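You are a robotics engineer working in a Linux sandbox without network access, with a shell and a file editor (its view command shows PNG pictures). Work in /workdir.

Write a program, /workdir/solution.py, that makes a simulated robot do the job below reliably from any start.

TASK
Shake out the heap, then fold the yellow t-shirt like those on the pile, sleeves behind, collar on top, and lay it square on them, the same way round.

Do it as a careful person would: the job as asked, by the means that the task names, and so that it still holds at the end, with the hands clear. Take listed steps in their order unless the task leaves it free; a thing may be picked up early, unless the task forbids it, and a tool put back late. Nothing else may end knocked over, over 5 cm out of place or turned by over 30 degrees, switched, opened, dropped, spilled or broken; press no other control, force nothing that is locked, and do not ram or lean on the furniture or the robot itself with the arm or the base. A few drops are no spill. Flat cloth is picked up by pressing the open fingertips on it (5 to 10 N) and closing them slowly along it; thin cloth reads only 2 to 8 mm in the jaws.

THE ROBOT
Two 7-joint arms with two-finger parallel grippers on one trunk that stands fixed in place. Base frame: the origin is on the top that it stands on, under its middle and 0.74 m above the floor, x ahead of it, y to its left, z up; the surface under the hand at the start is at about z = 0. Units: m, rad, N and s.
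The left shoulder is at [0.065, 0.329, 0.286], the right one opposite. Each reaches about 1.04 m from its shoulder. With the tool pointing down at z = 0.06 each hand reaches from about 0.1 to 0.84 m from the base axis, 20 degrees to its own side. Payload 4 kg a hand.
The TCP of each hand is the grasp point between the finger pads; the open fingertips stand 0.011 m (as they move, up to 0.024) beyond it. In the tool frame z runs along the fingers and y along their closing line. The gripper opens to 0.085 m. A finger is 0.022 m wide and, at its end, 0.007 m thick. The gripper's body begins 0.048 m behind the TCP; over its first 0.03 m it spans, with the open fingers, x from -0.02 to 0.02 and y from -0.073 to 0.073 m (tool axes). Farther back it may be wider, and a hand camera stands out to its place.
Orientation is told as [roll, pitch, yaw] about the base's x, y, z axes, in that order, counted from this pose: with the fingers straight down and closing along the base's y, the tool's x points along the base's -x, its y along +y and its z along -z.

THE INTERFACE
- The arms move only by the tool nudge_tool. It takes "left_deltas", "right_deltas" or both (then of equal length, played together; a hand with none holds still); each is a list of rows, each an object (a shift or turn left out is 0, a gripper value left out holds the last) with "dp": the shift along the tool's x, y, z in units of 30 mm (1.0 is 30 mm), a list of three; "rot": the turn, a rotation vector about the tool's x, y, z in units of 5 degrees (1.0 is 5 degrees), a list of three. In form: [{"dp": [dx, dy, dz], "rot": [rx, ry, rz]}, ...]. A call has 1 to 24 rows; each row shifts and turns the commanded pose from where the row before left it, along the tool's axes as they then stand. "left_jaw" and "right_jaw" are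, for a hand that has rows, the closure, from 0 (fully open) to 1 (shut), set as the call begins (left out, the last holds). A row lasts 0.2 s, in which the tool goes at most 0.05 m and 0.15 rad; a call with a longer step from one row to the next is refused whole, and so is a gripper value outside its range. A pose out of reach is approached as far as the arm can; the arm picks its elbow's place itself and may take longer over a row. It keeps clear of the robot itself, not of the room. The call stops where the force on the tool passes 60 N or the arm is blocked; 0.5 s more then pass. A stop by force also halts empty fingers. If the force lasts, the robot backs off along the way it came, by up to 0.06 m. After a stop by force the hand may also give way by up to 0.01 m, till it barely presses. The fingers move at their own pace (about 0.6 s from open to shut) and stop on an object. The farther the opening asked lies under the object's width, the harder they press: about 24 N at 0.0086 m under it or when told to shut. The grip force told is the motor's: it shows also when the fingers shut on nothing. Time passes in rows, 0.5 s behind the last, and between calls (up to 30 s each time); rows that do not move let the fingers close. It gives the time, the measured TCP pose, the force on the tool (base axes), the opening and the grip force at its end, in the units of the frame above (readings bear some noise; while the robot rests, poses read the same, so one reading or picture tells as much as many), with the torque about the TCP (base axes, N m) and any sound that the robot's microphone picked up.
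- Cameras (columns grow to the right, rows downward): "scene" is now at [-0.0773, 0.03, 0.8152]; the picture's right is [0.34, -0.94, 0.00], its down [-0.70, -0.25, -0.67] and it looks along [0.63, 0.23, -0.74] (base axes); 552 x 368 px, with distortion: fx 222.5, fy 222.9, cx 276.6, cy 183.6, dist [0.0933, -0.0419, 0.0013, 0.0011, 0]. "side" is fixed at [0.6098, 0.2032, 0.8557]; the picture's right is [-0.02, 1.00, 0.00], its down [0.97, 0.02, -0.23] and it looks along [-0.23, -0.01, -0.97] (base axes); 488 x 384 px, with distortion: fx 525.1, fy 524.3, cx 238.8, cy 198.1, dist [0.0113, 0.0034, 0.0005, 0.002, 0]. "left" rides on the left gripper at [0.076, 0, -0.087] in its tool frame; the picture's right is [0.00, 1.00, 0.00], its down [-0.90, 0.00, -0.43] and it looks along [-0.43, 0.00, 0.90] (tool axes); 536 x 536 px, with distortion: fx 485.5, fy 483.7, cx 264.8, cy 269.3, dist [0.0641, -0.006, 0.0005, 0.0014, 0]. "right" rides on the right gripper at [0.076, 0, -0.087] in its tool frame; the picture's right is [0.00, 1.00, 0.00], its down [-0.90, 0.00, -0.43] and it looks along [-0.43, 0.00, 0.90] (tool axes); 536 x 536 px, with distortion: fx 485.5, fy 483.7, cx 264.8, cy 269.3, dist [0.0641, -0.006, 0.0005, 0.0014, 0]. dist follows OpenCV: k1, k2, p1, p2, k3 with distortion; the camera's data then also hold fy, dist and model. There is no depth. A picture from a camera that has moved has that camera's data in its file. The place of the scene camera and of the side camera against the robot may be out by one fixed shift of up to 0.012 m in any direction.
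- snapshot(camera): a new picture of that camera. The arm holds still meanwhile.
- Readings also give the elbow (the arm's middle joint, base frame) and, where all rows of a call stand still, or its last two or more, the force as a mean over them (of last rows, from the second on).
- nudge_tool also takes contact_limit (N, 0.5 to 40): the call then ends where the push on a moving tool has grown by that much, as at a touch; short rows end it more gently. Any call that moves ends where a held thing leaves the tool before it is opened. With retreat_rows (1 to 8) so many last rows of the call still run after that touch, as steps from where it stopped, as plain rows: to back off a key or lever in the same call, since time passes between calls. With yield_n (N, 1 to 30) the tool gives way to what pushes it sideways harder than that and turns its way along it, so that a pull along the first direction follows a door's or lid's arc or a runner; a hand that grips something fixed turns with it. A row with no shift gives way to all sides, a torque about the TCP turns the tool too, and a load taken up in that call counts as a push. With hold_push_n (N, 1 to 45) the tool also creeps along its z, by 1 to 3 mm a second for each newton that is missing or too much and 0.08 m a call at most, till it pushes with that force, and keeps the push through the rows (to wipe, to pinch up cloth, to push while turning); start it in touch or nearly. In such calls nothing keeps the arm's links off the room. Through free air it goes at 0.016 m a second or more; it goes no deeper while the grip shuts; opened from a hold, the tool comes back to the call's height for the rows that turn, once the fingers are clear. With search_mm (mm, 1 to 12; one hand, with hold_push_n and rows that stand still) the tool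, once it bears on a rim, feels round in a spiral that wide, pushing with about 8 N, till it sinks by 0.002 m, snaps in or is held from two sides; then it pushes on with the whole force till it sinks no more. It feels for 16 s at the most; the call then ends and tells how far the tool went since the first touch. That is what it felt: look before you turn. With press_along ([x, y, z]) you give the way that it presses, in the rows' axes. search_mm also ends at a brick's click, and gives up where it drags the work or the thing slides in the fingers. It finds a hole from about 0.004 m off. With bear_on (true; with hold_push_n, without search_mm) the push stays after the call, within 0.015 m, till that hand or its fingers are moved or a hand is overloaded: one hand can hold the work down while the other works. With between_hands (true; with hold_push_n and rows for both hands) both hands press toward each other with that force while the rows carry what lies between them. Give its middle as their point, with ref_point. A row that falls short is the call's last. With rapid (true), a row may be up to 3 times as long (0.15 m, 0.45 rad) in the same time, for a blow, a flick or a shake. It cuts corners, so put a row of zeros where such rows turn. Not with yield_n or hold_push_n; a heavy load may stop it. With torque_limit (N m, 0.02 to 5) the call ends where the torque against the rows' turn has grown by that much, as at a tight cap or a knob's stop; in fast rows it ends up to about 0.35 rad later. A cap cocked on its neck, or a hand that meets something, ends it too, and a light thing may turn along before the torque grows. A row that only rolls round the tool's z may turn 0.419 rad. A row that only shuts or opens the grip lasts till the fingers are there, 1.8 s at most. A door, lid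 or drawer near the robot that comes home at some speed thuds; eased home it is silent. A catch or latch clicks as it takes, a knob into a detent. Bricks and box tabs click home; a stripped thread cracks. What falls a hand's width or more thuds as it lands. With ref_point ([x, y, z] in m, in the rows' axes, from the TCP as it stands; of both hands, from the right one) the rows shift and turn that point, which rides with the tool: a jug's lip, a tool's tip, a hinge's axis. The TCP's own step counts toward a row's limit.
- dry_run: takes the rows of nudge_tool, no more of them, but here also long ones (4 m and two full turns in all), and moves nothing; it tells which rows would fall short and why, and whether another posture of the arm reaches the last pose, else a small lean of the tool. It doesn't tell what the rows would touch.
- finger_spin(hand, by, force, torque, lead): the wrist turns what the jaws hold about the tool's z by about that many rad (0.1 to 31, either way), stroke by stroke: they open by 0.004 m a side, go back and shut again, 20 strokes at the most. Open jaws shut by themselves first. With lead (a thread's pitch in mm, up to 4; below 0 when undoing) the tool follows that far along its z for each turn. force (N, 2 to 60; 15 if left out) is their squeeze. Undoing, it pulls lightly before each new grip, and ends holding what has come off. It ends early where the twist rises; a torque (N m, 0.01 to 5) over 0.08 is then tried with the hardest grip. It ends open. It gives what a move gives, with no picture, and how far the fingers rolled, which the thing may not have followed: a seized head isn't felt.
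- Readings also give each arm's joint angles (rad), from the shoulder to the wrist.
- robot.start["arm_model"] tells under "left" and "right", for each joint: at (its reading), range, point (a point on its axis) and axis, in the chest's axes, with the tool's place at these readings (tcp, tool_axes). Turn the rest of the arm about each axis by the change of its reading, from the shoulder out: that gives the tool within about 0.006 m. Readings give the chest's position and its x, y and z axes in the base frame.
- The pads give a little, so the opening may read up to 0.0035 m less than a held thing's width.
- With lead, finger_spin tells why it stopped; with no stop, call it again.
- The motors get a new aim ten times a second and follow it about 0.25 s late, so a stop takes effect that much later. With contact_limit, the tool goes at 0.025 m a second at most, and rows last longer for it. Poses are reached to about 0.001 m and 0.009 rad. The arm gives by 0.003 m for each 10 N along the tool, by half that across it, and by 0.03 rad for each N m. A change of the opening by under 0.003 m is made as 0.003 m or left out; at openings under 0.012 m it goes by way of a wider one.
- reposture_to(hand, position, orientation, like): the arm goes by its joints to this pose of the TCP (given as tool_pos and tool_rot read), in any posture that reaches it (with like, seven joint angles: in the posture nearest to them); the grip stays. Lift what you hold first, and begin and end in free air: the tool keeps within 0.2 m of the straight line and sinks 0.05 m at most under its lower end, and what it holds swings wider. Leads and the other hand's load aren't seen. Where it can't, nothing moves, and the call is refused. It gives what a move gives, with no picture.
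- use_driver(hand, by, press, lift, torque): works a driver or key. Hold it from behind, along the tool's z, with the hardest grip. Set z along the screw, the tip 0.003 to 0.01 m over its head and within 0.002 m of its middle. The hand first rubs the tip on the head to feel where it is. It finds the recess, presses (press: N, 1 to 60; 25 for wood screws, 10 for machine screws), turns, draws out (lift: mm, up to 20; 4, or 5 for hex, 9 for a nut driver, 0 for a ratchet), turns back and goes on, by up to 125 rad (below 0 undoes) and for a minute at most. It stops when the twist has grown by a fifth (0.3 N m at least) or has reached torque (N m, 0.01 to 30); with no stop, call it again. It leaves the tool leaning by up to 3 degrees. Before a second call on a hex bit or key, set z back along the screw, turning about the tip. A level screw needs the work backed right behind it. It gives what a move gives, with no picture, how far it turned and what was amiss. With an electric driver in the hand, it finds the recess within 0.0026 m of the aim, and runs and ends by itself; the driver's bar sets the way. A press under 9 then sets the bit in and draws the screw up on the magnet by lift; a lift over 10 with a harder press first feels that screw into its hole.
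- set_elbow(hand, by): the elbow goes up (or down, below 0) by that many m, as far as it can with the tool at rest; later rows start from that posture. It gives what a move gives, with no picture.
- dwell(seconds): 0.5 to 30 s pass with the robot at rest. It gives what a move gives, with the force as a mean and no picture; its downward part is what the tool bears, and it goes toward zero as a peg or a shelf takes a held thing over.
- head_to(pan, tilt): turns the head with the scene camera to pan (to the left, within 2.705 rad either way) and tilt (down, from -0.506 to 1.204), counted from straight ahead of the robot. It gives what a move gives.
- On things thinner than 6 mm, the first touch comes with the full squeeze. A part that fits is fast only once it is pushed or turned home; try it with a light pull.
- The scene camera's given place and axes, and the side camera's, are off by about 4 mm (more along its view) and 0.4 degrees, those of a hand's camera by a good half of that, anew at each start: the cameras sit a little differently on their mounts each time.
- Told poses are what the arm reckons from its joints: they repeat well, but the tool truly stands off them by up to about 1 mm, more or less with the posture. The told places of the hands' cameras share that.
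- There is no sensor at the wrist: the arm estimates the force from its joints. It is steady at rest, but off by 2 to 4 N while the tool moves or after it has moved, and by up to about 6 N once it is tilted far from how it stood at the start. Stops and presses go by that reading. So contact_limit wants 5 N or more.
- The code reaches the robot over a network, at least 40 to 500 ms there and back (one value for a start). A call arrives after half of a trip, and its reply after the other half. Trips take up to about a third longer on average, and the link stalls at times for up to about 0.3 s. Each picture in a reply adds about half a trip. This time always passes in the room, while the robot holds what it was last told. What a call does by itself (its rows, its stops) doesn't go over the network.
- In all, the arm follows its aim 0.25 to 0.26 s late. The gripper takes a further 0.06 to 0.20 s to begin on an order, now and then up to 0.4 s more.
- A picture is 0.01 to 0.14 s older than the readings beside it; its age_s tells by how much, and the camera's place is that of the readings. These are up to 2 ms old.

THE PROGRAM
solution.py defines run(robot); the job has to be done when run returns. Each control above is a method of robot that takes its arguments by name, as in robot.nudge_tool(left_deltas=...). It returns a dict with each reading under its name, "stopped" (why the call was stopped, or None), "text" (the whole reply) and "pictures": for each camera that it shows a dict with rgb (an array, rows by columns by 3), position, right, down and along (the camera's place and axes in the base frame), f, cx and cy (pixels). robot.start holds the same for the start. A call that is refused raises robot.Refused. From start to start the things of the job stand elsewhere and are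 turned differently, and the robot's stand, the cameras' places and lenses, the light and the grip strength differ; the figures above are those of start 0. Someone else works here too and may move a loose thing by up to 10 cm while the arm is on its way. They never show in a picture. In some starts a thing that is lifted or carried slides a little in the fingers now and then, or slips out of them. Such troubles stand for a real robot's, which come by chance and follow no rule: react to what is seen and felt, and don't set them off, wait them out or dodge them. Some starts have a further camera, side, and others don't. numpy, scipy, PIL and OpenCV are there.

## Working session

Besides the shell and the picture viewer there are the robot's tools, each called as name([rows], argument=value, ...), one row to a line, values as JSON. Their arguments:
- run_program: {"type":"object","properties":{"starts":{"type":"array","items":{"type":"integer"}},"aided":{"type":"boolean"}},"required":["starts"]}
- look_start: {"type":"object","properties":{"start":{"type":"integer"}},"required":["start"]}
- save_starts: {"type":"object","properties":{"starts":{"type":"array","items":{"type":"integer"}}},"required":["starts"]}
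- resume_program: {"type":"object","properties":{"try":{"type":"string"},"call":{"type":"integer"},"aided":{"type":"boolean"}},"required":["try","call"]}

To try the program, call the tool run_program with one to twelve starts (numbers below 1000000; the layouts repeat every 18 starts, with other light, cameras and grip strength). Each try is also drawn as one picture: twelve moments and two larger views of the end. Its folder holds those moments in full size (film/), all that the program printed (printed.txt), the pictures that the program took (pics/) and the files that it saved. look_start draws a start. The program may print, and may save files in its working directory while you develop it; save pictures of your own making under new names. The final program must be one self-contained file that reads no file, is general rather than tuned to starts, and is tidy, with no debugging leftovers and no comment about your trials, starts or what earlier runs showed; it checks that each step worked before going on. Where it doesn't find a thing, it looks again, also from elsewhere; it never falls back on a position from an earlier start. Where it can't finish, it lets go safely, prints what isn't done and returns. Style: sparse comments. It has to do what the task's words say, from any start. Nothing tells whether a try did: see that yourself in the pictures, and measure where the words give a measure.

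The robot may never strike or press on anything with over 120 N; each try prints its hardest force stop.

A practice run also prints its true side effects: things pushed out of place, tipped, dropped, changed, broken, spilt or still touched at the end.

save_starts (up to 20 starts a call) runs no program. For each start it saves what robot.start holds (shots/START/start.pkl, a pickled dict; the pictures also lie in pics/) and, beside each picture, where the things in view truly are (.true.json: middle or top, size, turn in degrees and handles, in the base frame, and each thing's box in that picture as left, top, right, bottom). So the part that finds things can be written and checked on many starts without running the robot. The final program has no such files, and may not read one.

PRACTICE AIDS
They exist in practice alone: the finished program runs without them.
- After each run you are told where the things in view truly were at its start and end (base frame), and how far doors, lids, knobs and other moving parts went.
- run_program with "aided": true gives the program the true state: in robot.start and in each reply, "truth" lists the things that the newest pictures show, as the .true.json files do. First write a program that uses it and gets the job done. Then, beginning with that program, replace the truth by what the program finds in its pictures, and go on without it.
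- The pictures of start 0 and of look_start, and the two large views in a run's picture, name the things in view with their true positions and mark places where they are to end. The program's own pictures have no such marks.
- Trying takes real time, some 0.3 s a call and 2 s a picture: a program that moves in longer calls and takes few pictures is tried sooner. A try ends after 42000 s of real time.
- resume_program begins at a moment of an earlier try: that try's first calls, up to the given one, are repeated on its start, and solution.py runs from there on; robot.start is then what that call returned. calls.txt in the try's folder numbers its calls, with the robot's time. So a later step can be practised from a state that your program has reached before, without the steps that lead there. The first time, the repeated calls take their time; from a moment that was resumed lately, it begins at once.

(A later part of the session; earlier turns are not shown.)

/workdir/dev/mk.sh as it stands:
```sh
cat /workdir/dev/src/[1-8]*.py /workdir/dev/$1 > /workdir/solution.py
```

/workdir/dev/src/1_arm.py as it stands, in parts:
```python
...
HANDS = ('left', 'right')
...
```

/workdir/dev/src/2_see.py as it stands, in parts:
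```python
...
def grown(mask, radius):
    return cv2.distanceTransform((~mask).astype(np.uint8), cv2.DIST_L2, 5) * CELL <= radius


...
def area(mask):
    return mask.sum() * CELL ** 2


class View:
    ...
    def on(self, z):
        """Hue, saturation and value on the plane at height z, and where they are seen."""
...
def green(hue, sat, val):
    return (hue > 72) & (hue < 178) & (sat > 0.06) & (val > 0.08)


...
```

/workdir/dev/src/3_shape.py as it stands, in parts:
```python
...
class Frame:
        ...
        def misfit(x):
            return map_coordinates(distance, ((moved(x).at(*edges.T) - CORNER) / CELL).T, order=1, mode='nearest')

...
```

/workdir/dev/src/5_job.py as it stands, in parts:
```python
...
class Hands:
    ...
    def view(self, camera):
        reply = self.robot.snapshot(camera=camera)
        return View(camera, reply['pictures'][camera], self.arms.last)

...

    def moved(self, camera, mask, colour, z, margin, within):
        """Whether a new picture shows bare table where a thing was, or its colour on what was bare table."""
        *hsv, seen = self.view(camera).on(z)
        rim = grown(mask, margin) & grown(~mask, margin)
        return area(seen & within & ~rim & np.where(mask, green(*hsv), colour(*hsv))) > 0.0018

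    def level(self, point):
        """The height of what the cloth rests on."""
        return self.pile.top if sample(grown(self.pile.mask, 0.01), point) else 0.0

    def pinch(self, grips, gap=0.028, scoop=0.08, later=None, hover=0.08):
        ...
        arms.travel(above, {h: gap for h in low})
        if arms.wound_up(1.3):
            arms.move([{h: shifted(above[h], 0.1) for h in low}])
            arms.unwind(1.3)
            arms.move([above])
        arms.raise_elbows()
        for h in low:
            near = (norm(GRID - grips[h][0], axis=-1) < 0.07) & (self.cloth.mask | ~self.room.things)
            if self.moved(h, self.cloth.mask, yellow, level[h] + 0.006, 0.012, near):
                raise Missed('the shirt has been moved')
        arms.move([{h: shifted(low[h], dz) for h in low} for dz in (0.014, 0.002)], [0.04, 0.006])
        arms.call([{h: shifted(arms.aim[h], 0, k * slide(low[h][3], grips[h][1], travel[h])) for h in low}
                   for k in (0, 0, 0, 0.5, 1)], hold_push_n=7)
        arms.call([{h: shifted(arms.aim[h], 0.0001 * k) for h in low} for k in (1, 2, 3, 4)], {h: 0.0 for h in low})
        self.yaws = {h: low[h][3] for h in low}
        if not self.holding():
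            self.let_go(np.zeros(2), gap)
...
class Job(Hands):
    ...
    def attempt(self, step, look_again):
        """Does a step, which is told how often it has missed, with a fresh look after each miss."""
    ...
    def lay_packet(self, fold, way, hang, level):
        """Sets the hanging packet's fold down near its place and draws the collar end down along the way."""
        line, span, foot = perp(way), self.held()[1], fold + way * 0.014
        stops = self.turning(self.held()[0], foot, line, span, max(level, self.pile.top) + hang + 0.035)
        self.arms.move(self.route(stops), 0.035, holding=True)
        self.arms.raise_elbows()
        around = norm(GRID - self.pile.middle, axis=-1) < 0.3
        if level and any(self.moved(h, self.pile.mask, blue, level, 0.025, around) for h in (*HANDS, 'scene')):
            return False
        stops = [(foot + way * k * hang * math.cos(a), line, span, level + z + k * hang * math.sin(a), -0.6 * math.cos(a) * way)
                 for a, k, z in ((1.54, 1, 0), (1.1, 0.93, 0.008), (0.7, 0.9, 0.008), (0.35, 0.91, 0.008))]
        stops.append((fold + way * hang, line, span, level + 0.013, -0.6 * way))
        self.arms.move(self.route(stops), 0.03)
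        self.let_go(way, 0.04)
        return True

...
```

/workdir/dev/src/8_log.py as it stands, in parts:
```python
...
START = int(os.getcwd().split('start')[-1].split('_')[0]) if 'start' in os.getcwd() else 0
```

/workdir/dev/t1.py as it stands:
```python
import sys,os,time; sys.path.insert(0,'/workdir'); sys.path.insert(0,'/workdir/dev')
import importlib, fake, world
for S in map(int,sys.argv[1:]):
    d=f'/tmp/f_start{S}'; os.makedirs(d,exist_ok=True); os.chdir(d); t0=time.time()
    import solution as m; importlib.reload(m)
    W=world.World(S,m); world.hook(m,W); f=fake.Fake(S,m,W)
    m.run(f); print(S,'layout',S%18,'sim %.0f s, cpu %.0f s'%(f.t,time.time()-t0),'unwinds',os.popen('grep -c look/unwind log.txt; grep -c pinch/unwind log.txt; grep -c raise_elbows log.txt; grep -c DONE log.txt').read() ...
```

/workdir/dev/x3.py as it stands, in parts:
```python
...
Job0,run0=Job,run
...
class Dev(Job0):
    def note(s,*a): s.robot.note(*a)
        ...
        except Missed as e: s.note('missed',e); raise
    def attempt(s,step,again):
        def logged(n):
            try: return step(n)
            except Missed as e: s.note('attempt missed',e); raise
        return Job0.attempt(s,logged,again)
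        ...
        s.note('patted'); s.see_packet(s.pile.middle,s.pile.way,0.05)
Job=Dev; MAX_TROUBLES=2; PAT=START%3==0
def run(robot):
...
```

View /workdir/dev/v/a.png

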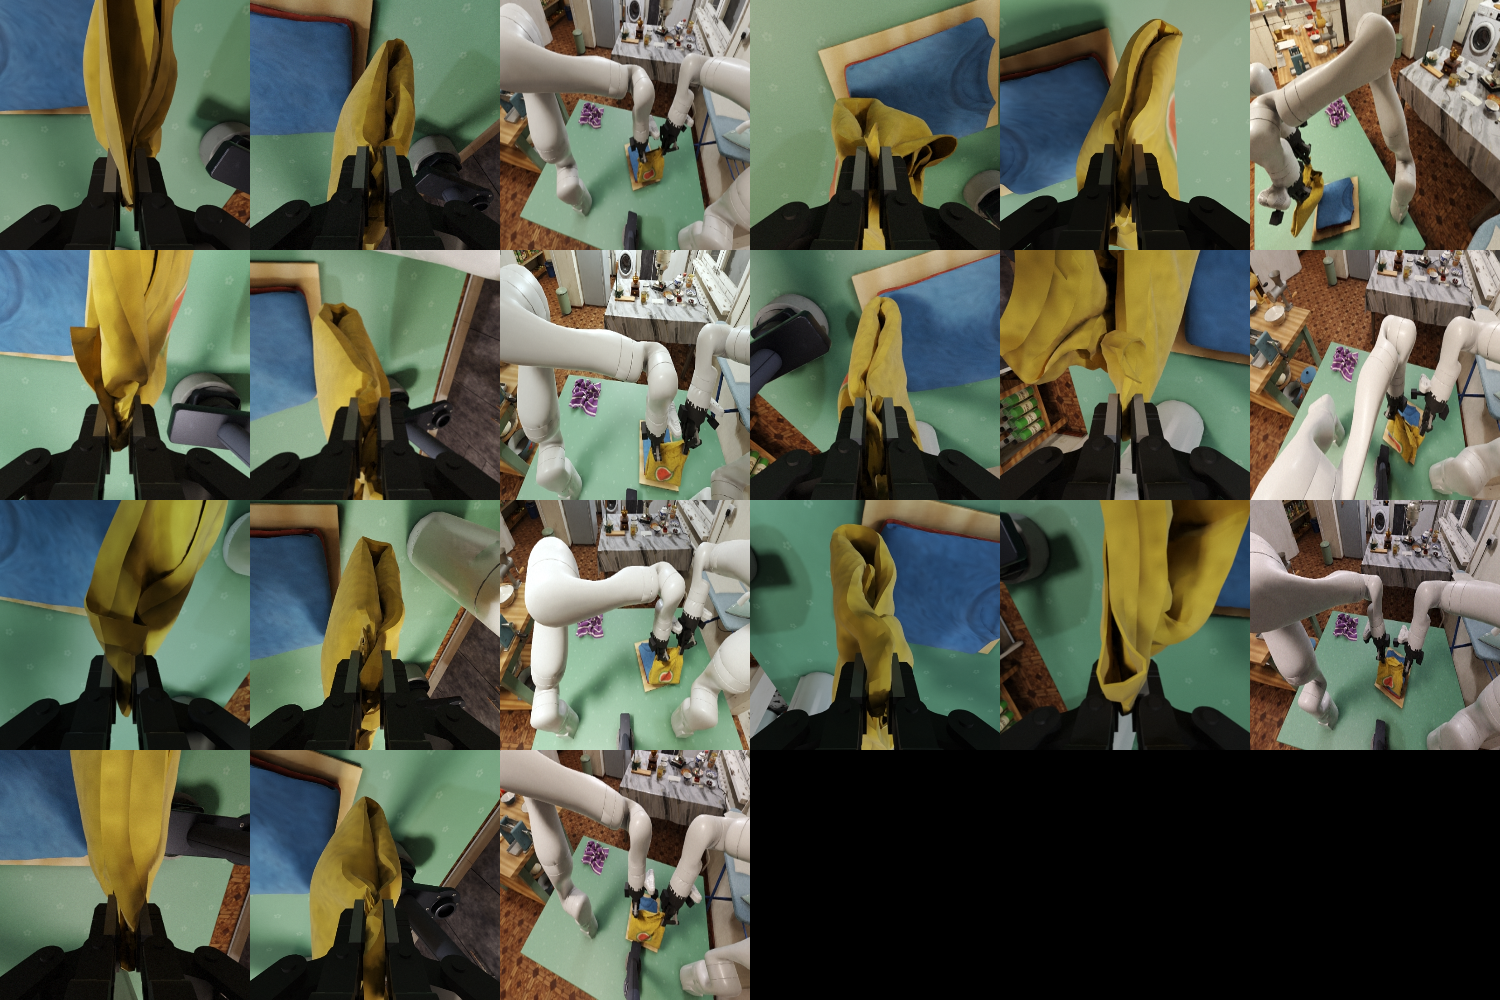

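```bash
cd /workdir/dev
python3 - <<'EOF'
p='src/5_job.py'; s=open(p).read()
old=s[s.index("    def moved("):s.index("    def level(")]
new='''    def misfit(self, camera, mask, colour, z, margin, within):
        """The area on which a new picture shows bare table where a thing was, or its colour beside it."""
        *hsv, seen = self.view(camera).on(z)
        rim = grown(mask, margin) & grown(~mask, margin)
        return area(seen & within & ~rim & np.where(mask, green(*hsv), colour(*hsv)))

'''
s=s.replace(old,new)
s=s.replace("if self.moved(h, self.cloth.mask, yellow, level[h] + 0.006, 0.012, near):","if self.misfit(h, self.cloth.mask, yellow, level[h] + 0.006, 0.012, near) > 0.0018:")
s=s.replace("any(self.moved(h, self.pile.mask, blue, level, 0.025, around) for h in (*HANDS, 'scene'))","any(self.misfit(h, self.pile.mask, blue, level, 0.025, around) > 0.0007 for h in (*HANDS, 'scene'))")
open(p,'w').write(s)
p='x3.py'; s=open(p).read()
s=s.replace("PAT=START%3==0","PAT=START%3!=1")
s=s.replace("    def attempt(s,","    def misfit(s,*a):\n        r=Job0.misfit(s,*a)\n        if r>0.0003: s.note('misfit',a[0],'%.0f'%(r*1e4))\n        return r\n    def attempt(s,")
open(p,'w').write(s)
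EOF
sh mk.sh x3.py; python3 t1.py 2 3; grep "^#" /tmp/f_start3/log.txt
```

```text
2 layout 2 sim 143 s, cpu 21 s unwinds ['4', '0', '0', '1'] 
3 layout 3 sim 149 s, cpu 9 s unwinds ['5', '0', '2', '1'] 
# cloth area 0.029 motif 0 whole True hem 0.00
# lay to [0.239 0.196] 160
# cloth area 0.110 motif 0 whole True hem 1.14 [0.559 0.08 ] -19.8 False
# lay to [0.566 0.065] -20
# cloth area 0.144 motif 0 whole True hem 1.14 [0.58 0.06] -20.1 True
# frame [0.58  0.061] -20.0 sides [93 93 93 92 92 92 92 93 93 93] [160 159 160 162 163 164 168 206 208 169] ends [1 0 0] [424 420 423]
# frame [0.58  0.061] -19.9 sides [92 93 93 94 92 92 93 93 94 94] [94 93 93 95 93 94 93 93 93 93] ends [1 1 0] [423 420 423]
# packet [0.4909 0.0933] -19.9 size 0.216 0.185 fill 0.96 motif 36 beyond 
# pile [ 0.2534 -0.1478] 2.0 top 0.052 size 0.218 0.181
# packet [ 0.2564 -0.1481] 2.3 size 0.215 0.185 fill 0.96 motif 38 beyond [[1, 2], [2, 2], [-5, 3], [-4, 1]]
# DONE
# patted
# packet [ 0.2567 -0.1482] 2.3 size 0.215 0.185 fill 0.97 motif 37 beyond [[1, 2], [2, 2], [-5, 3], [-4, 1]]
```

run_program(starts=[235,236,238,241,242,243,244,245,247,249,250,251], aided=true)

```text
start 235: the program ran to its end; ended at 533 s after 213 calls; force stops 0; side effects: none; picture: runs/011_start235/film.png
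truly, at the start (base frame, m): yellow t-shirt middle [0.505, 0.145, 0.032], its own corners (two of the hem, then the upper outer ends) [[0.46, 0.21, 0.001], [0.505, 0.152, 0.001], [0.447, 0.051, 0.001], [0.542, 0.232, 0.001]], the middle of its top edge [0.53, 0.061, 0.005], 20% lying open; purple towel middle [0.722, 0.301, 0.016], its own corners [[0.585, 0.259, 0.001], [0.716, 0.16, 0.012], [0.833, 0.335, 0.001], [0.733, 0.438, 0.001]], 29% lying open; folded blue t-shirt middle [0.195, 0.133, 0.041], turned -115.0 degrees; folded red t-shirt middle [0.195, 0.128, 0.02], turned -116.0 degrees; washing board middle [0.194, 0.131, 0.005], turned -116.0 degrees
truly, at the end (base frame, m): yellow t-shirt middle [0.428, 0.131, 0.015], its own corners (two of the hem, then the upper outer ends) [[0.43, 0.217, 0.009], [0.665, 0.126, 0.005], [0.429, 0.314, 0.011], [0.317, 0.154, 0.041]], the middle of its top edge [0.384, 0.195, 0.006], 41% lying open

start 236: the program ran to its end; ended at 321 s after 137 calls; force stops 0; side effects: none; picture: runs/011_start236/film.png
truly, at the start (base frame, m): yellow t-shirt middle [0.588, -0.22, 0.032], its own corners (two of the hem, then the upper outer ends) [[0.577, -0.142, 0.001], [0.591, -0.213, 0.001], [0.495, -0.279, 0.001], [0.66, -0.158, 0.001]], the middle of its top edge [0.574, -0.306, 0.005], 21% lying open; folded blue t-shirt middle [0.296, -0.019, 0.041], turned 156.0 degrees; folded red t-shirt middle [0.295, -0.017, 0.02], turned 154.0 degrees; washing board middle [0.293, -0.019, 0.005], turned 155.0 degrees
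truly, at the end (base frame, m): yellow t-shirt middle [0.579, 0.253, 0.012], its own corners (two of the hem, then the upper outer ends) [[0.791, 0.153, 0.012], [0.642, 0.237, 0.01], [0.646, 0.265, 0.025], [0.501, 0.068, 0.002]], the middle of its top edge [0.454, 0.214, 0.002], 48% lying open; purple towel middle [0.873, -0.248, 0.016], its own corners [[0.747, -0.18, 0.001], [0.769, -0.343, 0.012], [0.976, -0.303, 0.001], [0.978, -0.159, 0.001]], 29% lying open

start 238: the program ran to its end; ended at 584 s after 252 calls; force stops 0; side effects: none; picture: runs/011_start238/film.png
truly, at the start (base frame, m): yellow t-shirt middle [0.593, 0.155, 0.032], its own corners (two of the hem, then the upper outer ends) [[0.515, 0.143, 0.001], [0.586, 0.158, 0.001], [0.652, 0.062, 0.001], [0.53, 0.226, 0.001]], the middle of its top edge [0.679, 0.141, 0.005], 21% lying open; folded blue t-shirt middle [0.332, -0.181, 0.041], turned -64.0 degrees; folded red t-shirt middle [0.335, -0.188, 0.02], turned -66.0 degrees; purple towel middle [0.598, 0.423, 0.016], its own corners [[0.53, 0.297, 0.001], [0.693, 0.319, 0.012], [0.653, 0.526, 0.001], [0.509, 0.528, 0.001]], 29% lying open; washing board middle [0.333, -0.183, 0.005], turned -65.0 degrees
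truly, at the end (base frame, m): yellow t-shirt middle [0.488, 0.148, 0.006], its own corners (two of the hem, then the upper outer ends) [[0.579, -0.104, 0.002], [0.609, 0.202, 0.002], [0.493, 0.296, 0.001], [0.298, 0.05, 0.001]], the middle of its top edge [0.342, 0.275, 0.002], 80% lying open

start 241: the program ran to its end; ended at 525 s after 246 calls; force stops 0; side effects: none; picture: runs/011_start241/film.png
truly, at the start (base frame, m): yellow t-shirt middle [0.522, 0.073, 0.032], its own corners (two of the hem, then the upper outer ends) [[0.444, 0.058, 0.001], [0.515, 0.075, 0.001], [0.584, -0.019, 0.001], [0.457, 0.142, 0.001]], the middle of its top edge [0.608, 0.061, 0.005], 21% lying open; folded blue t-shirt middle [0.271, -0.216, 0.041], turned -80.0 degrees; folded red t-shirt middle [0.275, -0.214, 0.02], turned -81.0 degrees; washing board middle [0.272, -0.218, 0.005], turned -80.0 degrees; purple towel middle [0.548, 0.323, 0.016], its own corners [[0.48, 0.197, 0.001], [0.643, 0.219, 0.012], [0.603, 0.426, 0.001], [0.459, 0.428, 0.001]], 29% lying open
truly, at the end (base frame, m): yellow t-shirt middle [0.506, 0.01, 0.016], its own corners (two of the hem, then the upper outer ends) [[0.625, 0.039, 0.005], [0.572, -0.083, 0.017], [0.483, -0.077, 0.016], [0.518, 0.083, 0.022]], the middle of its top edge [0.606, -0.041, 0.02], 27% lying open
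truly, parts that move: noodle machine crank turns from 0 (shut) to 360 (open) degrees: 0 at the start, 0 to 0 on the way, 0 at the end

start 242: the program ran to its end; ended at 231 s after 113 calls; force stops 0; side effects: none; picture: runs/011_start242/film.png
truly, at the start (base frame, m): yellow t-shirt middle [0.568, -0.01, 0.032], its own corners (two of the hem, then the upper outer ends) [[0.489, -0.001, 0.001], [0.561, -0.006, 0.001], [0.599, -0.116, 0.001], [0.526, 0.075, 0.001]], the middle of its top edge [0.646, -0.047, 0.005], 21% lying open; folded blue t-shirt middle [0.35, -0.243, 0.041], turned -68.0 degrees; folded red t-shirt middle [0.354, -0.248, 0.02], turned -69.0 degrees; washing board middle [0.352, -0.245, 0.005], turned -68.0 degrees; purple towel middle [0.598, 0.273, 0.016], its own corners [[0.53, 0.147, 0.001], [0.693, 0.169, 0.012], [0.653, 0.376, 0.001], [0.509, 0.378, 0.001]], 29% lying open
truly, at the end (base frame, m): yellow t-shirt middle [0.343, -0.235, 0.064], its own corners (two of the hem, then the upper outer ends) [[0.41, -0.157, 0.06], [0.426, -0.231, 0.063], [0.38, -0.226, 0.057], [0.324, -0.17, 0.065]], the middle of its top edge [0.431, -0.189, 0.055], 28% lying open; noodle machine crank middle [0.424, 0.794, 0.187], turned to 0.0 degrees (shut 0.0, open 360.0); folded blue t-shirt middle [0.35, -0.243, 0.041], turned -68.0 degrees; folded red t-shirt middle [0.354, -0.248, 0.02], turned -69.0 degrees; washing board middle [0.352, -0.245, 0.005], turned -68.0 degrees; purple towel middle [0.596, 0.272, 0.015], its own corners [[0.49, 0.124, 0.001], [0.694, 0.169, 0.011], [0.653, 0.376, 0.001], [0.508, 0.379, 0.001]], 31% lying open
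truly, parts that move: noodle machine crank turns from 0 (shut) to 360 (open) degrees: 0 at the start, 0 to 0 on the way, 0 at the end

start 243: the program ran to its end; ended at 449 s after 201 calls; force stops 0; side effects: none; picture: runs/011_start243/film.png
truly, at the start (base frame, m): yellow t-shirt middle [0.51, 0.068, 0.032], its own corners (two of the hem, then the upper outer ends) [[0.431, 0.067, 0.001], [0.504, 0.072, 0.001], [0.555, -0.033, 0.001], [0.459, 0.148, 0.001]], the middle of its top edge [0.593, 0.041, 0.005], 21% lying open; purple towel middle [0.548, 0.324, 0.016], its own corners [[0.48, 0.197, 0.001], [0.643, 0.219, 0.012], [0.603, 0.426, 0.001], [0.459, 0.428, 0.001]], 29% lying open; folded blue t-shirt middle [0.284, -0.182, 0.041], turned -107.0 degrees; folded red t-shirt middle [0.283, -0.188, 0.02], turned -108.0 degrees; washing board middle [0.283, -0.184, 0.005], turned -108.0 degrees
truly, at the end (base frame, m): yellow t-shirt middle [0.386, 0.065, 0.006], its own corners (two of the hem, then the upper outer ends) [[0.652, 0.122, 0.002], [0.472, -0.114, 0.002], [0.237, -0.02, 0.001], [0.373, 0.252, 0.001]], the middle of its top edge [0.204, 0.141, 0.002], 87% lying open
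truly, parts that move: noodle machine crank turns from 0 (shut) to 360 (open) degrees: 0 at the start, 0 to 0 on the way, 0 at the end

start 244: the program ran to its end; ended at 376 s after 174 calls; force stops 0; side effects: none; picture: runs/011_start244/film.png
truly, at the start (base frame, m): yellow t-shirt middle [0.595, 0.055, 0.032], its own corners (two of the hem, then the upper outer ends) [[0.517, 0.068, 0.001], [0.589, 0.06, 0.001], [0.622, -0.052, 0.001], [0.558, 0.142, 0.001]], the middle of its top edge [0.672, 0.015, 0.005], 21% lying open; folded blue t-shirt middle [0.337, -0.235, 0.041], turned -72.0 degrees; purple towel middle [0.598, 0.323, 0.016], its own corners [[0.53, 0.197, 0.001], [0.693, 0.219, 0.012], [0.653, 0.426, 0.001], [0.509, 0.428, 0.001]], 29% lying open; folded red t-shirt middle [0.341, -0.236, 0.02], turned -73.0 degrees; washing board middle [0.338, -0.237, 0.005], turned -73.0 degrees
truly, at the end (base frame, m): yellow t-shirt middle [0.341, -0.236, 0.065], its own corners (two of the hem, then the upper outer ends) [[0.416, -0.175, 0.064], [0.433, -0.255, 0.064], [0.359, -0.261, 0.056], [0.349, -0.18, 0.062]], the middle of its top edge [0.442, -0.21, 0.055], 27% lying open; noodle machine crank middle [0.424, 0.844, 0.187], turned to 0.0 degrees (shut 0.0, open 360.0); folded blue t-shirt middle [0.337, -0.235, 0.041], turned -72.0 degrees; folded red t-shirt middle [0.341, -0.236, 0.02], turned -73.0 degrees; washing board middle [0.338, -0.237, 0.005], turned -73.0 degrees; purple towel middle [0.597, 0.323, 0.015], its own corners [[0.485, 0.184, 0.001], [0.693, 0.219, 0.012], [0.653, 0.426, 0.001], [0.508, 0.428, 0.001]], 31% lying open
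truly, parts that move: noodle machine crank turns from 0 (shut) to 360 (open) degrees: 0 at the start, 0 to 0 on the way, 0 at the end

start 245: the program ran to its end; ended at 551 s after 214 calls; force stops 0; side effects: none; picture: runs/011_start245/film.png
truly, at the start (base frame, m): yellow t-shirt middle [0.542, 0.046, 0.032], its own corners (two of the hem, then the upper outer ends) [[0.47, 0.012, 0.001], [0.535, 0.046, 0.001], [0.625, -0.028, 0.001], [0.463, 0.097, 0.001]], the middle of its top edge [0.629, 0.055, 0.005], 20% lying open; folded blue t-shirt middle [0.333, -0.255, 0.041], turned -88.0 degrees; folded red t-shirt middle [0.337, -0.258, 0.02], turned -89.0 degrees; washing board middle [0.333, -0.257, 0.005], turned -88.0 degrees; purple towel middle [0.598, 0.323, 0.016], its own corners [[0.53, 0.197, 0.001], [0.693, 0.219, 0.012], [0.653, 0.426, 0.001], [0.509, 0.428, 0.001]], 29% lying open
truly, at the end (base frame, m): yellow t-shirt middle [0.546, 0.01, 0.014], its own corners (two of the hem, then the upper outer ends) [[0.641, 0.009, 0.006], [0.611, -0.082, 0.011], [0.515, -0.038, 0.016], [0.562, 0.116, 0.011]], the middle of its top edge [0.656, -0.047, 0.01], 31% lying open
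truly, parts that move: noodle machine crank turns from 0 (shut) to 360 (open) degrees: 0 at the start, 0 to 0 on the way, 0 at the end

start 247: the program ran to its end; ended at 214 s after 99 calls; force stops 0; side effects: none; picture: runs/011_start247/film.png
truly, at the start (base frame, m): yellow t-shirt middle [0.584, 0.171, 0.032], its own corners (two of the hem, then the upper outer ends) [[0.505, 0.177, 0.001], [0.578, 0.175, 0.001], [0.62, 0.066, 0.001], [0.54, 0.254, 0.001]], the middle of its top edge [0.664, 0.137, 0.005], 21% lying open; purple towel middle [0.598, 0.423, 0.016], its own corners [[0.53, 0.297, 0.001], [0.693, 0.319, 0.012], [0.653, 0.526, 0.001], [0.509, 0.528, 0.001]], 29% lying open; folded blue t-shirt middle [0.357, -0.164, 0.041], turned -59.0 degrees; folded red t-shirt middle [0.36, -0.172, 0.02], turned -61.0 degrees; washing board middle [0.358, -0.167, 0.005], turned -60.0 degrees
truly, at the end (base frame, m): yellow t-shirt middle [0.353, -0.168, 0.067], its own corners (two of the hem, then the upper outer ends) [[0.383, -0.046, 0.063], [0.451, -0.155, 0.068], [0.398, -0.2, 0.06], [0.365, -0.141, 0.056]], the middle of its top edge [0.447, -0.133, 0.057], 27% lying open; purple towel middle [0.588, 0.416, 0.015], its own corners [[0.441, 0.318, 0.001], [0.636, 0.269, 0.001], [0.653, 0.526, 0.001], [0.509, 0.528, 0.001]], 34% lying open; folded blue t-shirt middle [0.357, -0.164, 0.041], turned -59.0 degrees; folded red t-shirt middle [0.36, -0.172, 0.02], turned -61.0 degrees; washing board middle [0.358, -0.167, 0.005], turned -60.0 degrees

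start 249: the program ran to its end; ended at 243 s after 113 calls; force stops 0; side effects: none; picture: runs/011_start249/film.png
truly, at the start (base frame, m): yellow t-shirt middle [0.576, 0.07, 0.032], its own corners (two of the hem, then the upper outer ends) [[0.498, 0.061, 0.001], [0.569, 0.073, 0.001], [0.631, -0.025, 0.001], [0.517, 0.144, 0.001]], the middle of its top edge [0.662, 0.052, 0.005], 21% lying open; purple towel middle [0.598, 0.323, 0.016], its own corners [[0.53, 0.197, 0.001], [0.693, 0.219, 0.012], [0.653, 0.426, 0.001], [0.509, 0.428, 0.001]], 29% lying open; folded blue t-shirt middle [0.37, -0.275, 0.041], turned -65.0 degrees; folded red t-shirt middle [0.373, -0.282, 0.02], turned -66.0 degrees; washing board middle [0.371, -0.277, 0.005], turned -66.0 degrees
truly, at the end (base frame, m): yellow t-shirt middle [0.36, -0.27, 0.063], its own corners (two of the hem, then the upper outer ends) [[0.417, -0.198, 0.063], [0.465, -0.289, 0.06], [0.415, -0.336, 0.065], [0.357, -0.222, 0.06]], the middle of its top edge [0.462, -0.226, 0.055], 29% lying open; folded blue t-shirt middle [0.37, -0.275, 0.041], turned -65.0 degrees; folded red t-shirt middle [0.373, -0.282, 0.02], turned -66.0 degrees; noodle machine crank middle [0.424, 0.844, 0.187], turned to 0.0 degrees (shut 0.0, open 360.0); washing board middle [0.371, -0.277, 0.005], turned -66.0 degrees; purple towel middle [0.597, 0.323, 0.015], its own corners [[0.497, 0.184, 0.001], [0.693, 0.219, 0.012], [0.653, 0.426, 0.001], [0.509, 0.428, 0.001]], 30% lying open
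truly, parts that move: noodle machine crank turns from 0 (shut) to 360 (open) degrees: 0 at the start, 0 to 0 on the way, 0 at the end

start 250: the program ran to its end; ended at 252 s after 100 calls; force stops 0; side effects: none; picture: runs/011_start250/film.png
truly, at the start (base frame, m): yellow t-shirt middle [0.616, -0.087, 0.032], its own corners (two of the hem, then the upper outer ends) [[0.537, -0.095, 0.001], [0.609, -0.083, 0.001], [0.669, -0.183, 0.001], [0.557, -0.012, 0.001]], the middle of its top edge [0.7, -0.106, 0.005], 20% lying open; folded blue t-shirt middle [0.362, -0.233, 0.041], turned -109.0 degrees; purple towel middle [0.598, 0.274, 0.016], its own corners [[0.53, 0.147, 0.001], [0.693, 0.169, 0.012], [0.653, 0.376, 0.001], [0.509, 0.378, 0.001]], 29% lying open; folded red t-shirt middle [0.361, -0.238, 0.02], turned -110.0 degrees; washing board middle [0.362, -0.235, 0.005], turned -109.0 degrees
truly, at the end (base frame, m): yellow t-shirt middle [0.361, -0.231, 0.066], its own corners (two of the hem, then the upper outer ends) [[0.456, -0.234, 0.067], [0.431, -0.299, 0.06], [0.359, -0.29, 0.069], [0.394, -0.205, 0.059]], the middle of its top edge [0.453, -0.27, 0.06], 27% lying open; noodle machine crank middle [0.424, 0.794, 0.187], turned to 0.0 degrees (shut 0.0, open 360.0); folded blue t-shirt middle [0.364, -0.237, 0.041], turned -108.0 degrees; folded red t-shirt middle [0.363, -0.241, 0.02], turned -110.0 degrees; washing board middle [0.364, -0.239, 0.005], turned -109.0 degrees; purple towel middle [0.597, 0.274, 0.015], its own corners [[0.518, 0.14, 0.001], [0.693, 0.169, 0.012], [0.653, 0.376, 0.001], [0.508, 0.378, 0.001]], 29% lying open
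truly, parts that move: noodle machine crank turns from 0 (shut) to 360 (open) degrees: 0 at the start, 0 to 0 on the way, 0 at the end

start 251: the program ran to its end; ended at 230 s after 115 calls; force stops 0; side effects: none; picture: runs/011_start251/film.png
truly, at the start (base frame, m): yellow t-shirt middle [0.545, -0.063, 0.032], its own corners (two of the hem, then the upper outer ends) [[0.468, -0.081, 0.001], [0.538, -0.061, 0.001], [0.61, -0.153, 0.001], [0.479, 0.004, 0.001]], the middle of its top edge [0.632, -0.073, 0.005], 20% lying open; purple towel middle [0.598, 0.223, 0.016], its own corners [[0.53, 0.097, 0.001], [0.693, 0.119, 0.012], [0.653, 0.326, 0.001], [0.509, 0.328, 0.001]], 29% lying open; folded blue t-shirt middle [0.363, -0.31, 0.041], turned -112.0 degrees; folded red t-shirt middle [0.361, -0.312, 0.02], turned -113.0 degrees; washing board middle [0.362, -0.312, 0.005], turned -113.0 degrees
truly, at the end (base frame, m): yellow t-shirt middle [0.354, -0.307, 0.064], its own corners (two of the hem, then the upper outer ends) [[0.452, -0.317, 0.061], [0.41, -0.383, 0.067], [0.35, -0.366, 0.063], [0.396, -0.275, 0.06]], the middle of its top edge [0.444, -0.338, 0.057], 27% lying open; noodle machine crank middle [0.424, 0.744, 0.187], turned to 0.0 degrees (shut 0.0, open 360.0); folded blue t-shirt middle [0.363, -0.31, 0.041], turned -112.0 degrees; folded red t-shirt middle [0.361, -0.312, 0.02], turned -113.0 degrees; washing board middle [0.362, -0.312, 0.005], turned -113.0 degrees
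truly, parts that move: noodle machine crank turns from 0 (shut) to 360 (open) degrees: 0 at the start, 0 to 0 on the way, 0 at the end
```

```bash
cd /workdir/runs; for s in 235 236 238 241 243 245; do echo == $s; grep "^#" 011_start$s/log.txt | cut -c1-200; done
```

```text
== 235
# cloth area 0.029 motif 0 whole True hem 0.00
# lay to [0.269 0.446] 160
# cloth area 0.097 motif 2 whole True hem 1.14 [0.555 0.461] 28.8 False
# lay to [0.515 0.064] -70
# cloth area 0.140 motif 0 whole True hem 1.14 [0.514 0.046] -71.6 True
# frame [0.514 0.044] -72.2 sides [ 99 104 102 102 100  96  93  93  93  93] [160 158 164 161 161 163 177 198 190 172] ends [ 0 -1 -3] [425 423 423]
# frame [0.521 0.045] -71.5 sides [94 97 98 97 95 92 88 89 92 91] [105 104 101  96  96  91  84  89  80  75] ends [-2  1 -2] [429 422 421]
# packet [0.4989 0.1337] -74.9 size 0.218 0.223 fill 0.81 motif 29 beyond 
# TROUBLE Trouble('the folded shirt is not like those on the pile')
# cloth area 0.041 motif 32 whole True hem 0.00
# lay to [0.255 0.434] 170
# cloth area 0.062 motif 16 whole True hem 0.76 [0.168 0.477] 171.2 False
# lay to [0.515 0.064] -70
# cloth area 0.067 motif 26 whole True hem 0.96 [0.488 0.005] -84.0 False
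# lay to [0.515 0.064] -70
# cloth area 0.070 motif 33 whole True hem 0.79 [ 0.441 -0.001] -88.4 False
# lay to [0.515 0.064] -70
# cloth area 0.070 motif 34 whole True hem 0.80 [0.443 0.002] -88.7 False
# lay to [0.515 0.064] -70
# cloth area 0.067 motif 34 whole True hem 0.85 [ 0.461 -0.003] -85.6 False
# lay to [0.515 0.064] -70
# cloth area 0.065 motif 33 whole True hem 0.89 [0.46  0.004] -84.2 False
# lay to [0.515 0.064] -70
# cloth area 0.063 motif 32 whole True hem 0.89 [0.469 0.001] -83.4 False
# lay to [0.515 0.064] -70
# cloth area 0.061 motif 28 whole True hem 0.87 [0.469 0.008] -83.4 False
# lay to [0.515 0.064] -70
# cloth area 0.061 motif 31 whole True hem 0.92 [ 0.487 -0.002] -81.0 False
# TROUBLE Trouble('the shirt would not lie flat')
== 236
# cloth area 0.029 motif 0 whole True hem 0.00
# lay to [0.461 0.297] 130
# cloth area 0.096 motif 0 whole True hem 1.15 [0.724 0.317] 23.7 False
# lay to [ 0.625 -0.016] -70
# cloth area 0.139 motif 0 whole True hem 1.15 [ 0.629 -0.037] -71.9 True
# frame [ 0.634 -0.037] -71.5 sides [88 92 91 90 86 83 80 80 79 77] [160 158 159 162 164 165 190 193 199 166] ends [ 6  3 -9] [427 417 420]
# frame [ 0.628 -0.043] -72.0 sides [93 96 96 94 92 89 85 83 84 82] [89 95 96 94 91 89 88 86 86 82] ends [-1  7 -4] [427 422 426]
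# packet [0.597  0.0451] -71.4 size 0.207 0.192 fill 0.92 motif 30 beyond 
# pile [ 0.2929 -0.0159] -113.3 top 0.042 size 0.223 0.185
# packet [ 0.2791 -0.004 ] -108.7 size 0.224 0.187 fill 0.87 motif 36 beyond [[-13, -8], [2, 9], [-2, 27], [13, -26]]
# TROUBLE Trouble('the folded shirt is not square on the pile')
# cloth area 0.038 motif 36 whole True hem 0.00
# lay to [0.471 0.297] 130
# cloth area 0.070 motif 27 whole True hem 0.79 [0.713 0.338] 47.4 False
# lay to [ 0.635 -0.026] -70
# TROUBLE OutOfReach('a pose is out of reach')
== 238
# cloth area 0.029 motif 0 whole True hem 0.00
# lay to [0.332 0.215] 150
# cloth area 0.098 motif 4 whole True hem 1.14 [0.61  0.234] 22.4 False
# lay to [0.616 0.065] -20
# cloth area 0.144 motif 0 whole True hem 1.15 [0.629 0.061] -20.0 True
# frame [0.633 0.052] -22.5 sides [77 73 83 86 89 89 90 91 94 99] [158 160 161 160 162 163 203 200 202 177] ends [ 1  3 -7] [427 420 417]
# frame [0.63  0.037] -25.0 sides [93 88 91 95 94 93 92 93 92 96] [89 92 94 94 93 91 90 91 92 91] ends [-3  1  0] [428 422 419]
# packet [0.5468 0.0785] -26.7 size 0.221 0.197 fill 0.89 motif 33 beyond 
# pile [ 0.3327 -0.183 ] 26.1 top 0.054 size 0.217 0.186
# packet [ 0.3088 -0.1676] 26.6 size 0.202 0.199 fill 0.91 motif 34 beyond [[-23, 32], [-21, -19], [6, -17], [8, 30]]
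# TROUBLE Trouble('the folded shirt is not square on the pile')
# cloth area 0.037 motif 38 whole True hem 0.00
# lay to [0.299 0.196] 160
# cloth area 0.035 motif 0 whole True hem 0.43 [0.389 0.189] 90.4 False
# lay to [0.269 0.206] 160
# cloth area 0.108 motif 32 whole True hem 1.10 [0.597 0.182] 1.6 False
# lay to [0.626 0.055] -20
# cloth area 0.120 motif 36 whole True hem 0.98 [0.658 0.033] -32.6 False
# lay to [0.626 0.055] -20
# cloth area 0.120 motif 36 whole True hem 0.98 [0.666 0.036] -32.9 False
# lay to [0.626 0.055] -20
# cloth area 0.121 motif 36 whole True hem 0.95 [0.667 0.038] -32.0 False
# lay to [0.626 0.055] -20
# cloth area 0.121 motif 35 whole True hem 0.97 [0.666 0.042] -29.8 False
# lay to [0.626 0.055] -20
# cloth area 0.120 motif 35 whole True hem 0.98 [0.667 0.043] -28.2 False
# lay to [0.626 0.055] -20
# cloth area 0.121 motif 35 whole True hem 0.94 [0.666 0.041] -29.3 False
# lay to [0.626 0.055] -20
# cloth area 0.120 motif 35 whole True hem 1.01 [0.664 0.04 ] -30.5 False
# TROUBLE Trouble('the shirt would not lie flat')
== 241
# cloth area 0.028 motif 0 whole True hem 0.00
# lay to [ 0.344 -0.081] -110
# cloth area 0.095 motif 6 whole True hem 1.14 [0.199 0.136] 144.9 False
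# lay to [ 0.576 -0.005] -20
# cloth area 0.142 motif 0 whole True hem 1.14 [ 0.591 -0.018] -20.1 True
# frame [ 0.593 -0.024] -22.2 sides [83 84 83 88 91 90 89 88 88 88] [160 160 158 159 161 162 195 197 200 181] ends [ 1  5 -2] [429 420 418]
# frame [ 0.591 -0.033] -23.6 sides [91 91 91 93 95 93 91 91 89 89] [94 94 94 94 91 91 91 91 91 89] ends [-4  5  1] [429 421 421]
# packet [0.5056 0.0071] -24.7 size 0.216 0.194 fill 0.91 motif 36 beyond 
# pile [ 0.2711 -0.2163] 10.9 top 0.058 size 0.215 0.184
# attempt missed a hand has not got all the layers
# packet [0.4875 0.015 ] -26.7 size 0.222 0.193 fill 0.89 motif 38 beyond 
# pile [ 0.2711 -0.2164] 10.9 top 0.058 size 0.215 0.183
# attempt missed a hand has not got all the layers
# packet [0.4757 0.0253] -25.9 size 0.221 0.193 fill 0.88 motif 36 beyond 
# pile [ 0.2711 -0.2163] 10.9 top 0.058 size 0.215 0.183
# packet [ 0.2656 -0.1995] 4.9 size 0.212 0.189 fill 0.91 motif 34 beyond [[6, 9], [-14, -4], [10, -26], [-10, 31]]
# TROUBLE Trouble('the folded shirt is not square on the pile')
# cloth area 0.038 motif 38 whole True hem 0.00
# lay to [ 0.344 -0.101] -110
# missed a pinch came up empty
# cloth area 0.043 motif 59 whole True hem 0.00 [ 0.33  -0.082] 54.7 False
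# lay to [ 0.344 -0.101] -110
# missed a pinch came up empty
# cloth area 0.040 motif 54 whole True hem 0.00
# lay to [ 0.344 -0.101] -110
# misfit right 5
# cloth area 0.074 motif 0 whole True hem 0.30 [0.206 0.055] 162.1 False
# lay to [ 0.344 -0.101] -110
# cloth area 0.102 motif 0 whole True hem 0.97 [0.211 0.149] 134.7 False
# lay to [ 0.566 -0.015] -20
# cloth area 0.134 motif 0 whole True hem 1.13 [ 0.588 -0.017] -19.4 True
# frame [ 0.592 -0.029] -24.4 sides [81 80 86 94 94 91 88 85 82 78] [156 159 159 162 165 165 179 213 212 177] ends [ 7 11 -1] [424 416 422]
# frame [ 0.592 -0.037] -25.2 sides [ 86  87  92 100 101  98  94  91  87  82] [90 94 95 94 95 96 93 92 93 92] ends [-3 13  0] [425 421 428]
# packet [0.517 0.005] -26.6 size 0.225 0.205 fill 0.83 motif 35 beyond 
# TROUBLE Trouble('the folded shirt is not like those on the pile')
== 243
# cloth area 0.029 motif 0 whole True hem 0.00
# lay to [ 0.394 -0.091] -110
# cloth area 0.098 motif 5 whole True hem 1.15 [0.237 0.123] 147.4 False
# lay to [ 0.557 -0.012] -30
# cloth area 0.142 motif 0 whole True hem 1.14 [ 0.572 -0.021] -30.5 True
# frame [ 0.574 -0.034] -33.4 sides [70 65 70 76 79 84 83 86 88 87] [157 161 159 162 162 162 202 211 205 177] ends [-1 -3 14] [431 420 418]
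# TROUBLE Trouble('a side did not fold straight')
# cloth area 0.105 motif 0 whole True hem 0.42 [ 0.551 -0.069] -37.8 False
# lay to [ 0.342 -0.535] -150
# cloth area 0.094 motif 0 whole True hem 0.81 [ 0.465 -0.366] 85.9 False
# lay to [ 0.557 -0.012] -30
# cloth area 0.128 motif 0 whole True hem 0.79 [ 0.361 -0.13 ] -100.3 False
# lay to [ 0.557 -0.012] -30
# cloth area 0.135 motif 0 whole True hem 1.05 [ 0.602 -0.025] -16.9 False
# lay to [ 0.557 -0.012] -30
# cloth area 0.129 motif 0 whole True hem 1.02 [ 0.594 -0.016] -17.5 False
# lay to [ 0.557 -0.012] -30
# cloth area 0.133 motif 0 whole True hem 1.05 [ 0.592 -0.02 ] -19.3 False
# lay to [ 0.557 -0.012] -30
# cloth area 0.133 motif 0 whole True hem 0.87 [ 0.596 -0.016] -17.0 False
# lay to [ 0.557 -0.012] -30
# cloth area 0.133 motif 0 whole True hem 1.05 [ 0.593 -0.023] -16.4 False
# lay to [ 0.557 -0.012] -30
# cloth area 0.136 motif 1 whole True hem 1.15 [ 0.578 -0.031] -23.8 False
# lay to [ 0.557 -0.012] -30
# cloth area 0.135 motif 0 whole True hem 1.15 [ 0.581 -0.026] -24.3 False
# TROUBLE Trouble('the shirt would not lie flat')
== 245
# cloth area 0.029 motif 0 whole True hem 0.00
# lay to [0.349 0.086] 160
# cloth area 0.097 motif 3 whole True hem 1.14 [0.564 0.229] 56.1 False
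# lay to [ 0.616 -0.025] -20
# cloth area 0.143 motif 0 whole True hem 1.14 [ 0.632 -0.032] -19.5 True
# frame [ 0.634 -0.032] -20.1 sides [96 83 89 90 90 91 89 89 89 90] [159 161 160 160 160 162 187 200 199 176] ends [ 1 -1  2] [428 420 421]
# frame [ 0.632 -0.041] -21.6 sides [101  90  96  95  96  93  93  90  91  90] [95 98 99 98 94 91 89 90 90 87] ends [ 0  1 -2] [429 423 421]
# packet [ 0.5583 -0.0074] -24.1 size 0.222 0.200 fill 0.91 motif 37 beyond 
# TROUBLE Trouble('the folded shirt is not like those on the pile')
# cloth area 0.042 motif 40 whole True hem 0.01 [0.68 0.05] 22.5 False
# lay to [0.355 0.054] 170
# cloth area 0.073 motif 4 whole True hem 0.59 [ 0.285 -0.063] -139.2 False
# lay to [0.345 0.054] 170
# cloth area 0.080 motif 0 whole True hem 0.86 [0.5   0.215] 57.0 False
# lay to [ 0.606 -0.025] -20
# cloth area 0.130 motif 32 whole True hem 1.14 [ 0.629 -0.044] -24.0 False
# lay to [ 0.606 -0.025] -20
# cloth area 0.130 motif 32 whole True hem 1.14 [ 0.618 -0.036] -21.2 False
# lay to [ 0.606 -0.025] -20
# cloth area 0.132 motif 33 whole True hem 1.14 [ 0.62  -0.035] -21.4 True
# lay to [ 0.606 -0.025] -20
# cloth area 0.133 motif 0 whole True hem 1.13 [ 0.638 -0.035] -20.8 True
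# frame [ 0.641 -0.027] -21.2 sides [ 93  99 102 102 104 103  95  96  95  91] [159 162 160 161 159 157 201 193 185 157] ends [1 0 0] [431 428 409]
# frame [ 0.642 -0.028] -20.6 sides [ 93  99 103 103 103 103  97  99  99  92] [100 101 103 102 101 101  99  95  93  93] ends [-2 -1 -1] [431 428 410]
# packet [0.5627 0.0106] -19.8 size 0.223 0.217 fill 0.89 motif 30 beyond 
# TROUBLE Trouble('the folded shirt is not like those on the pile')
```

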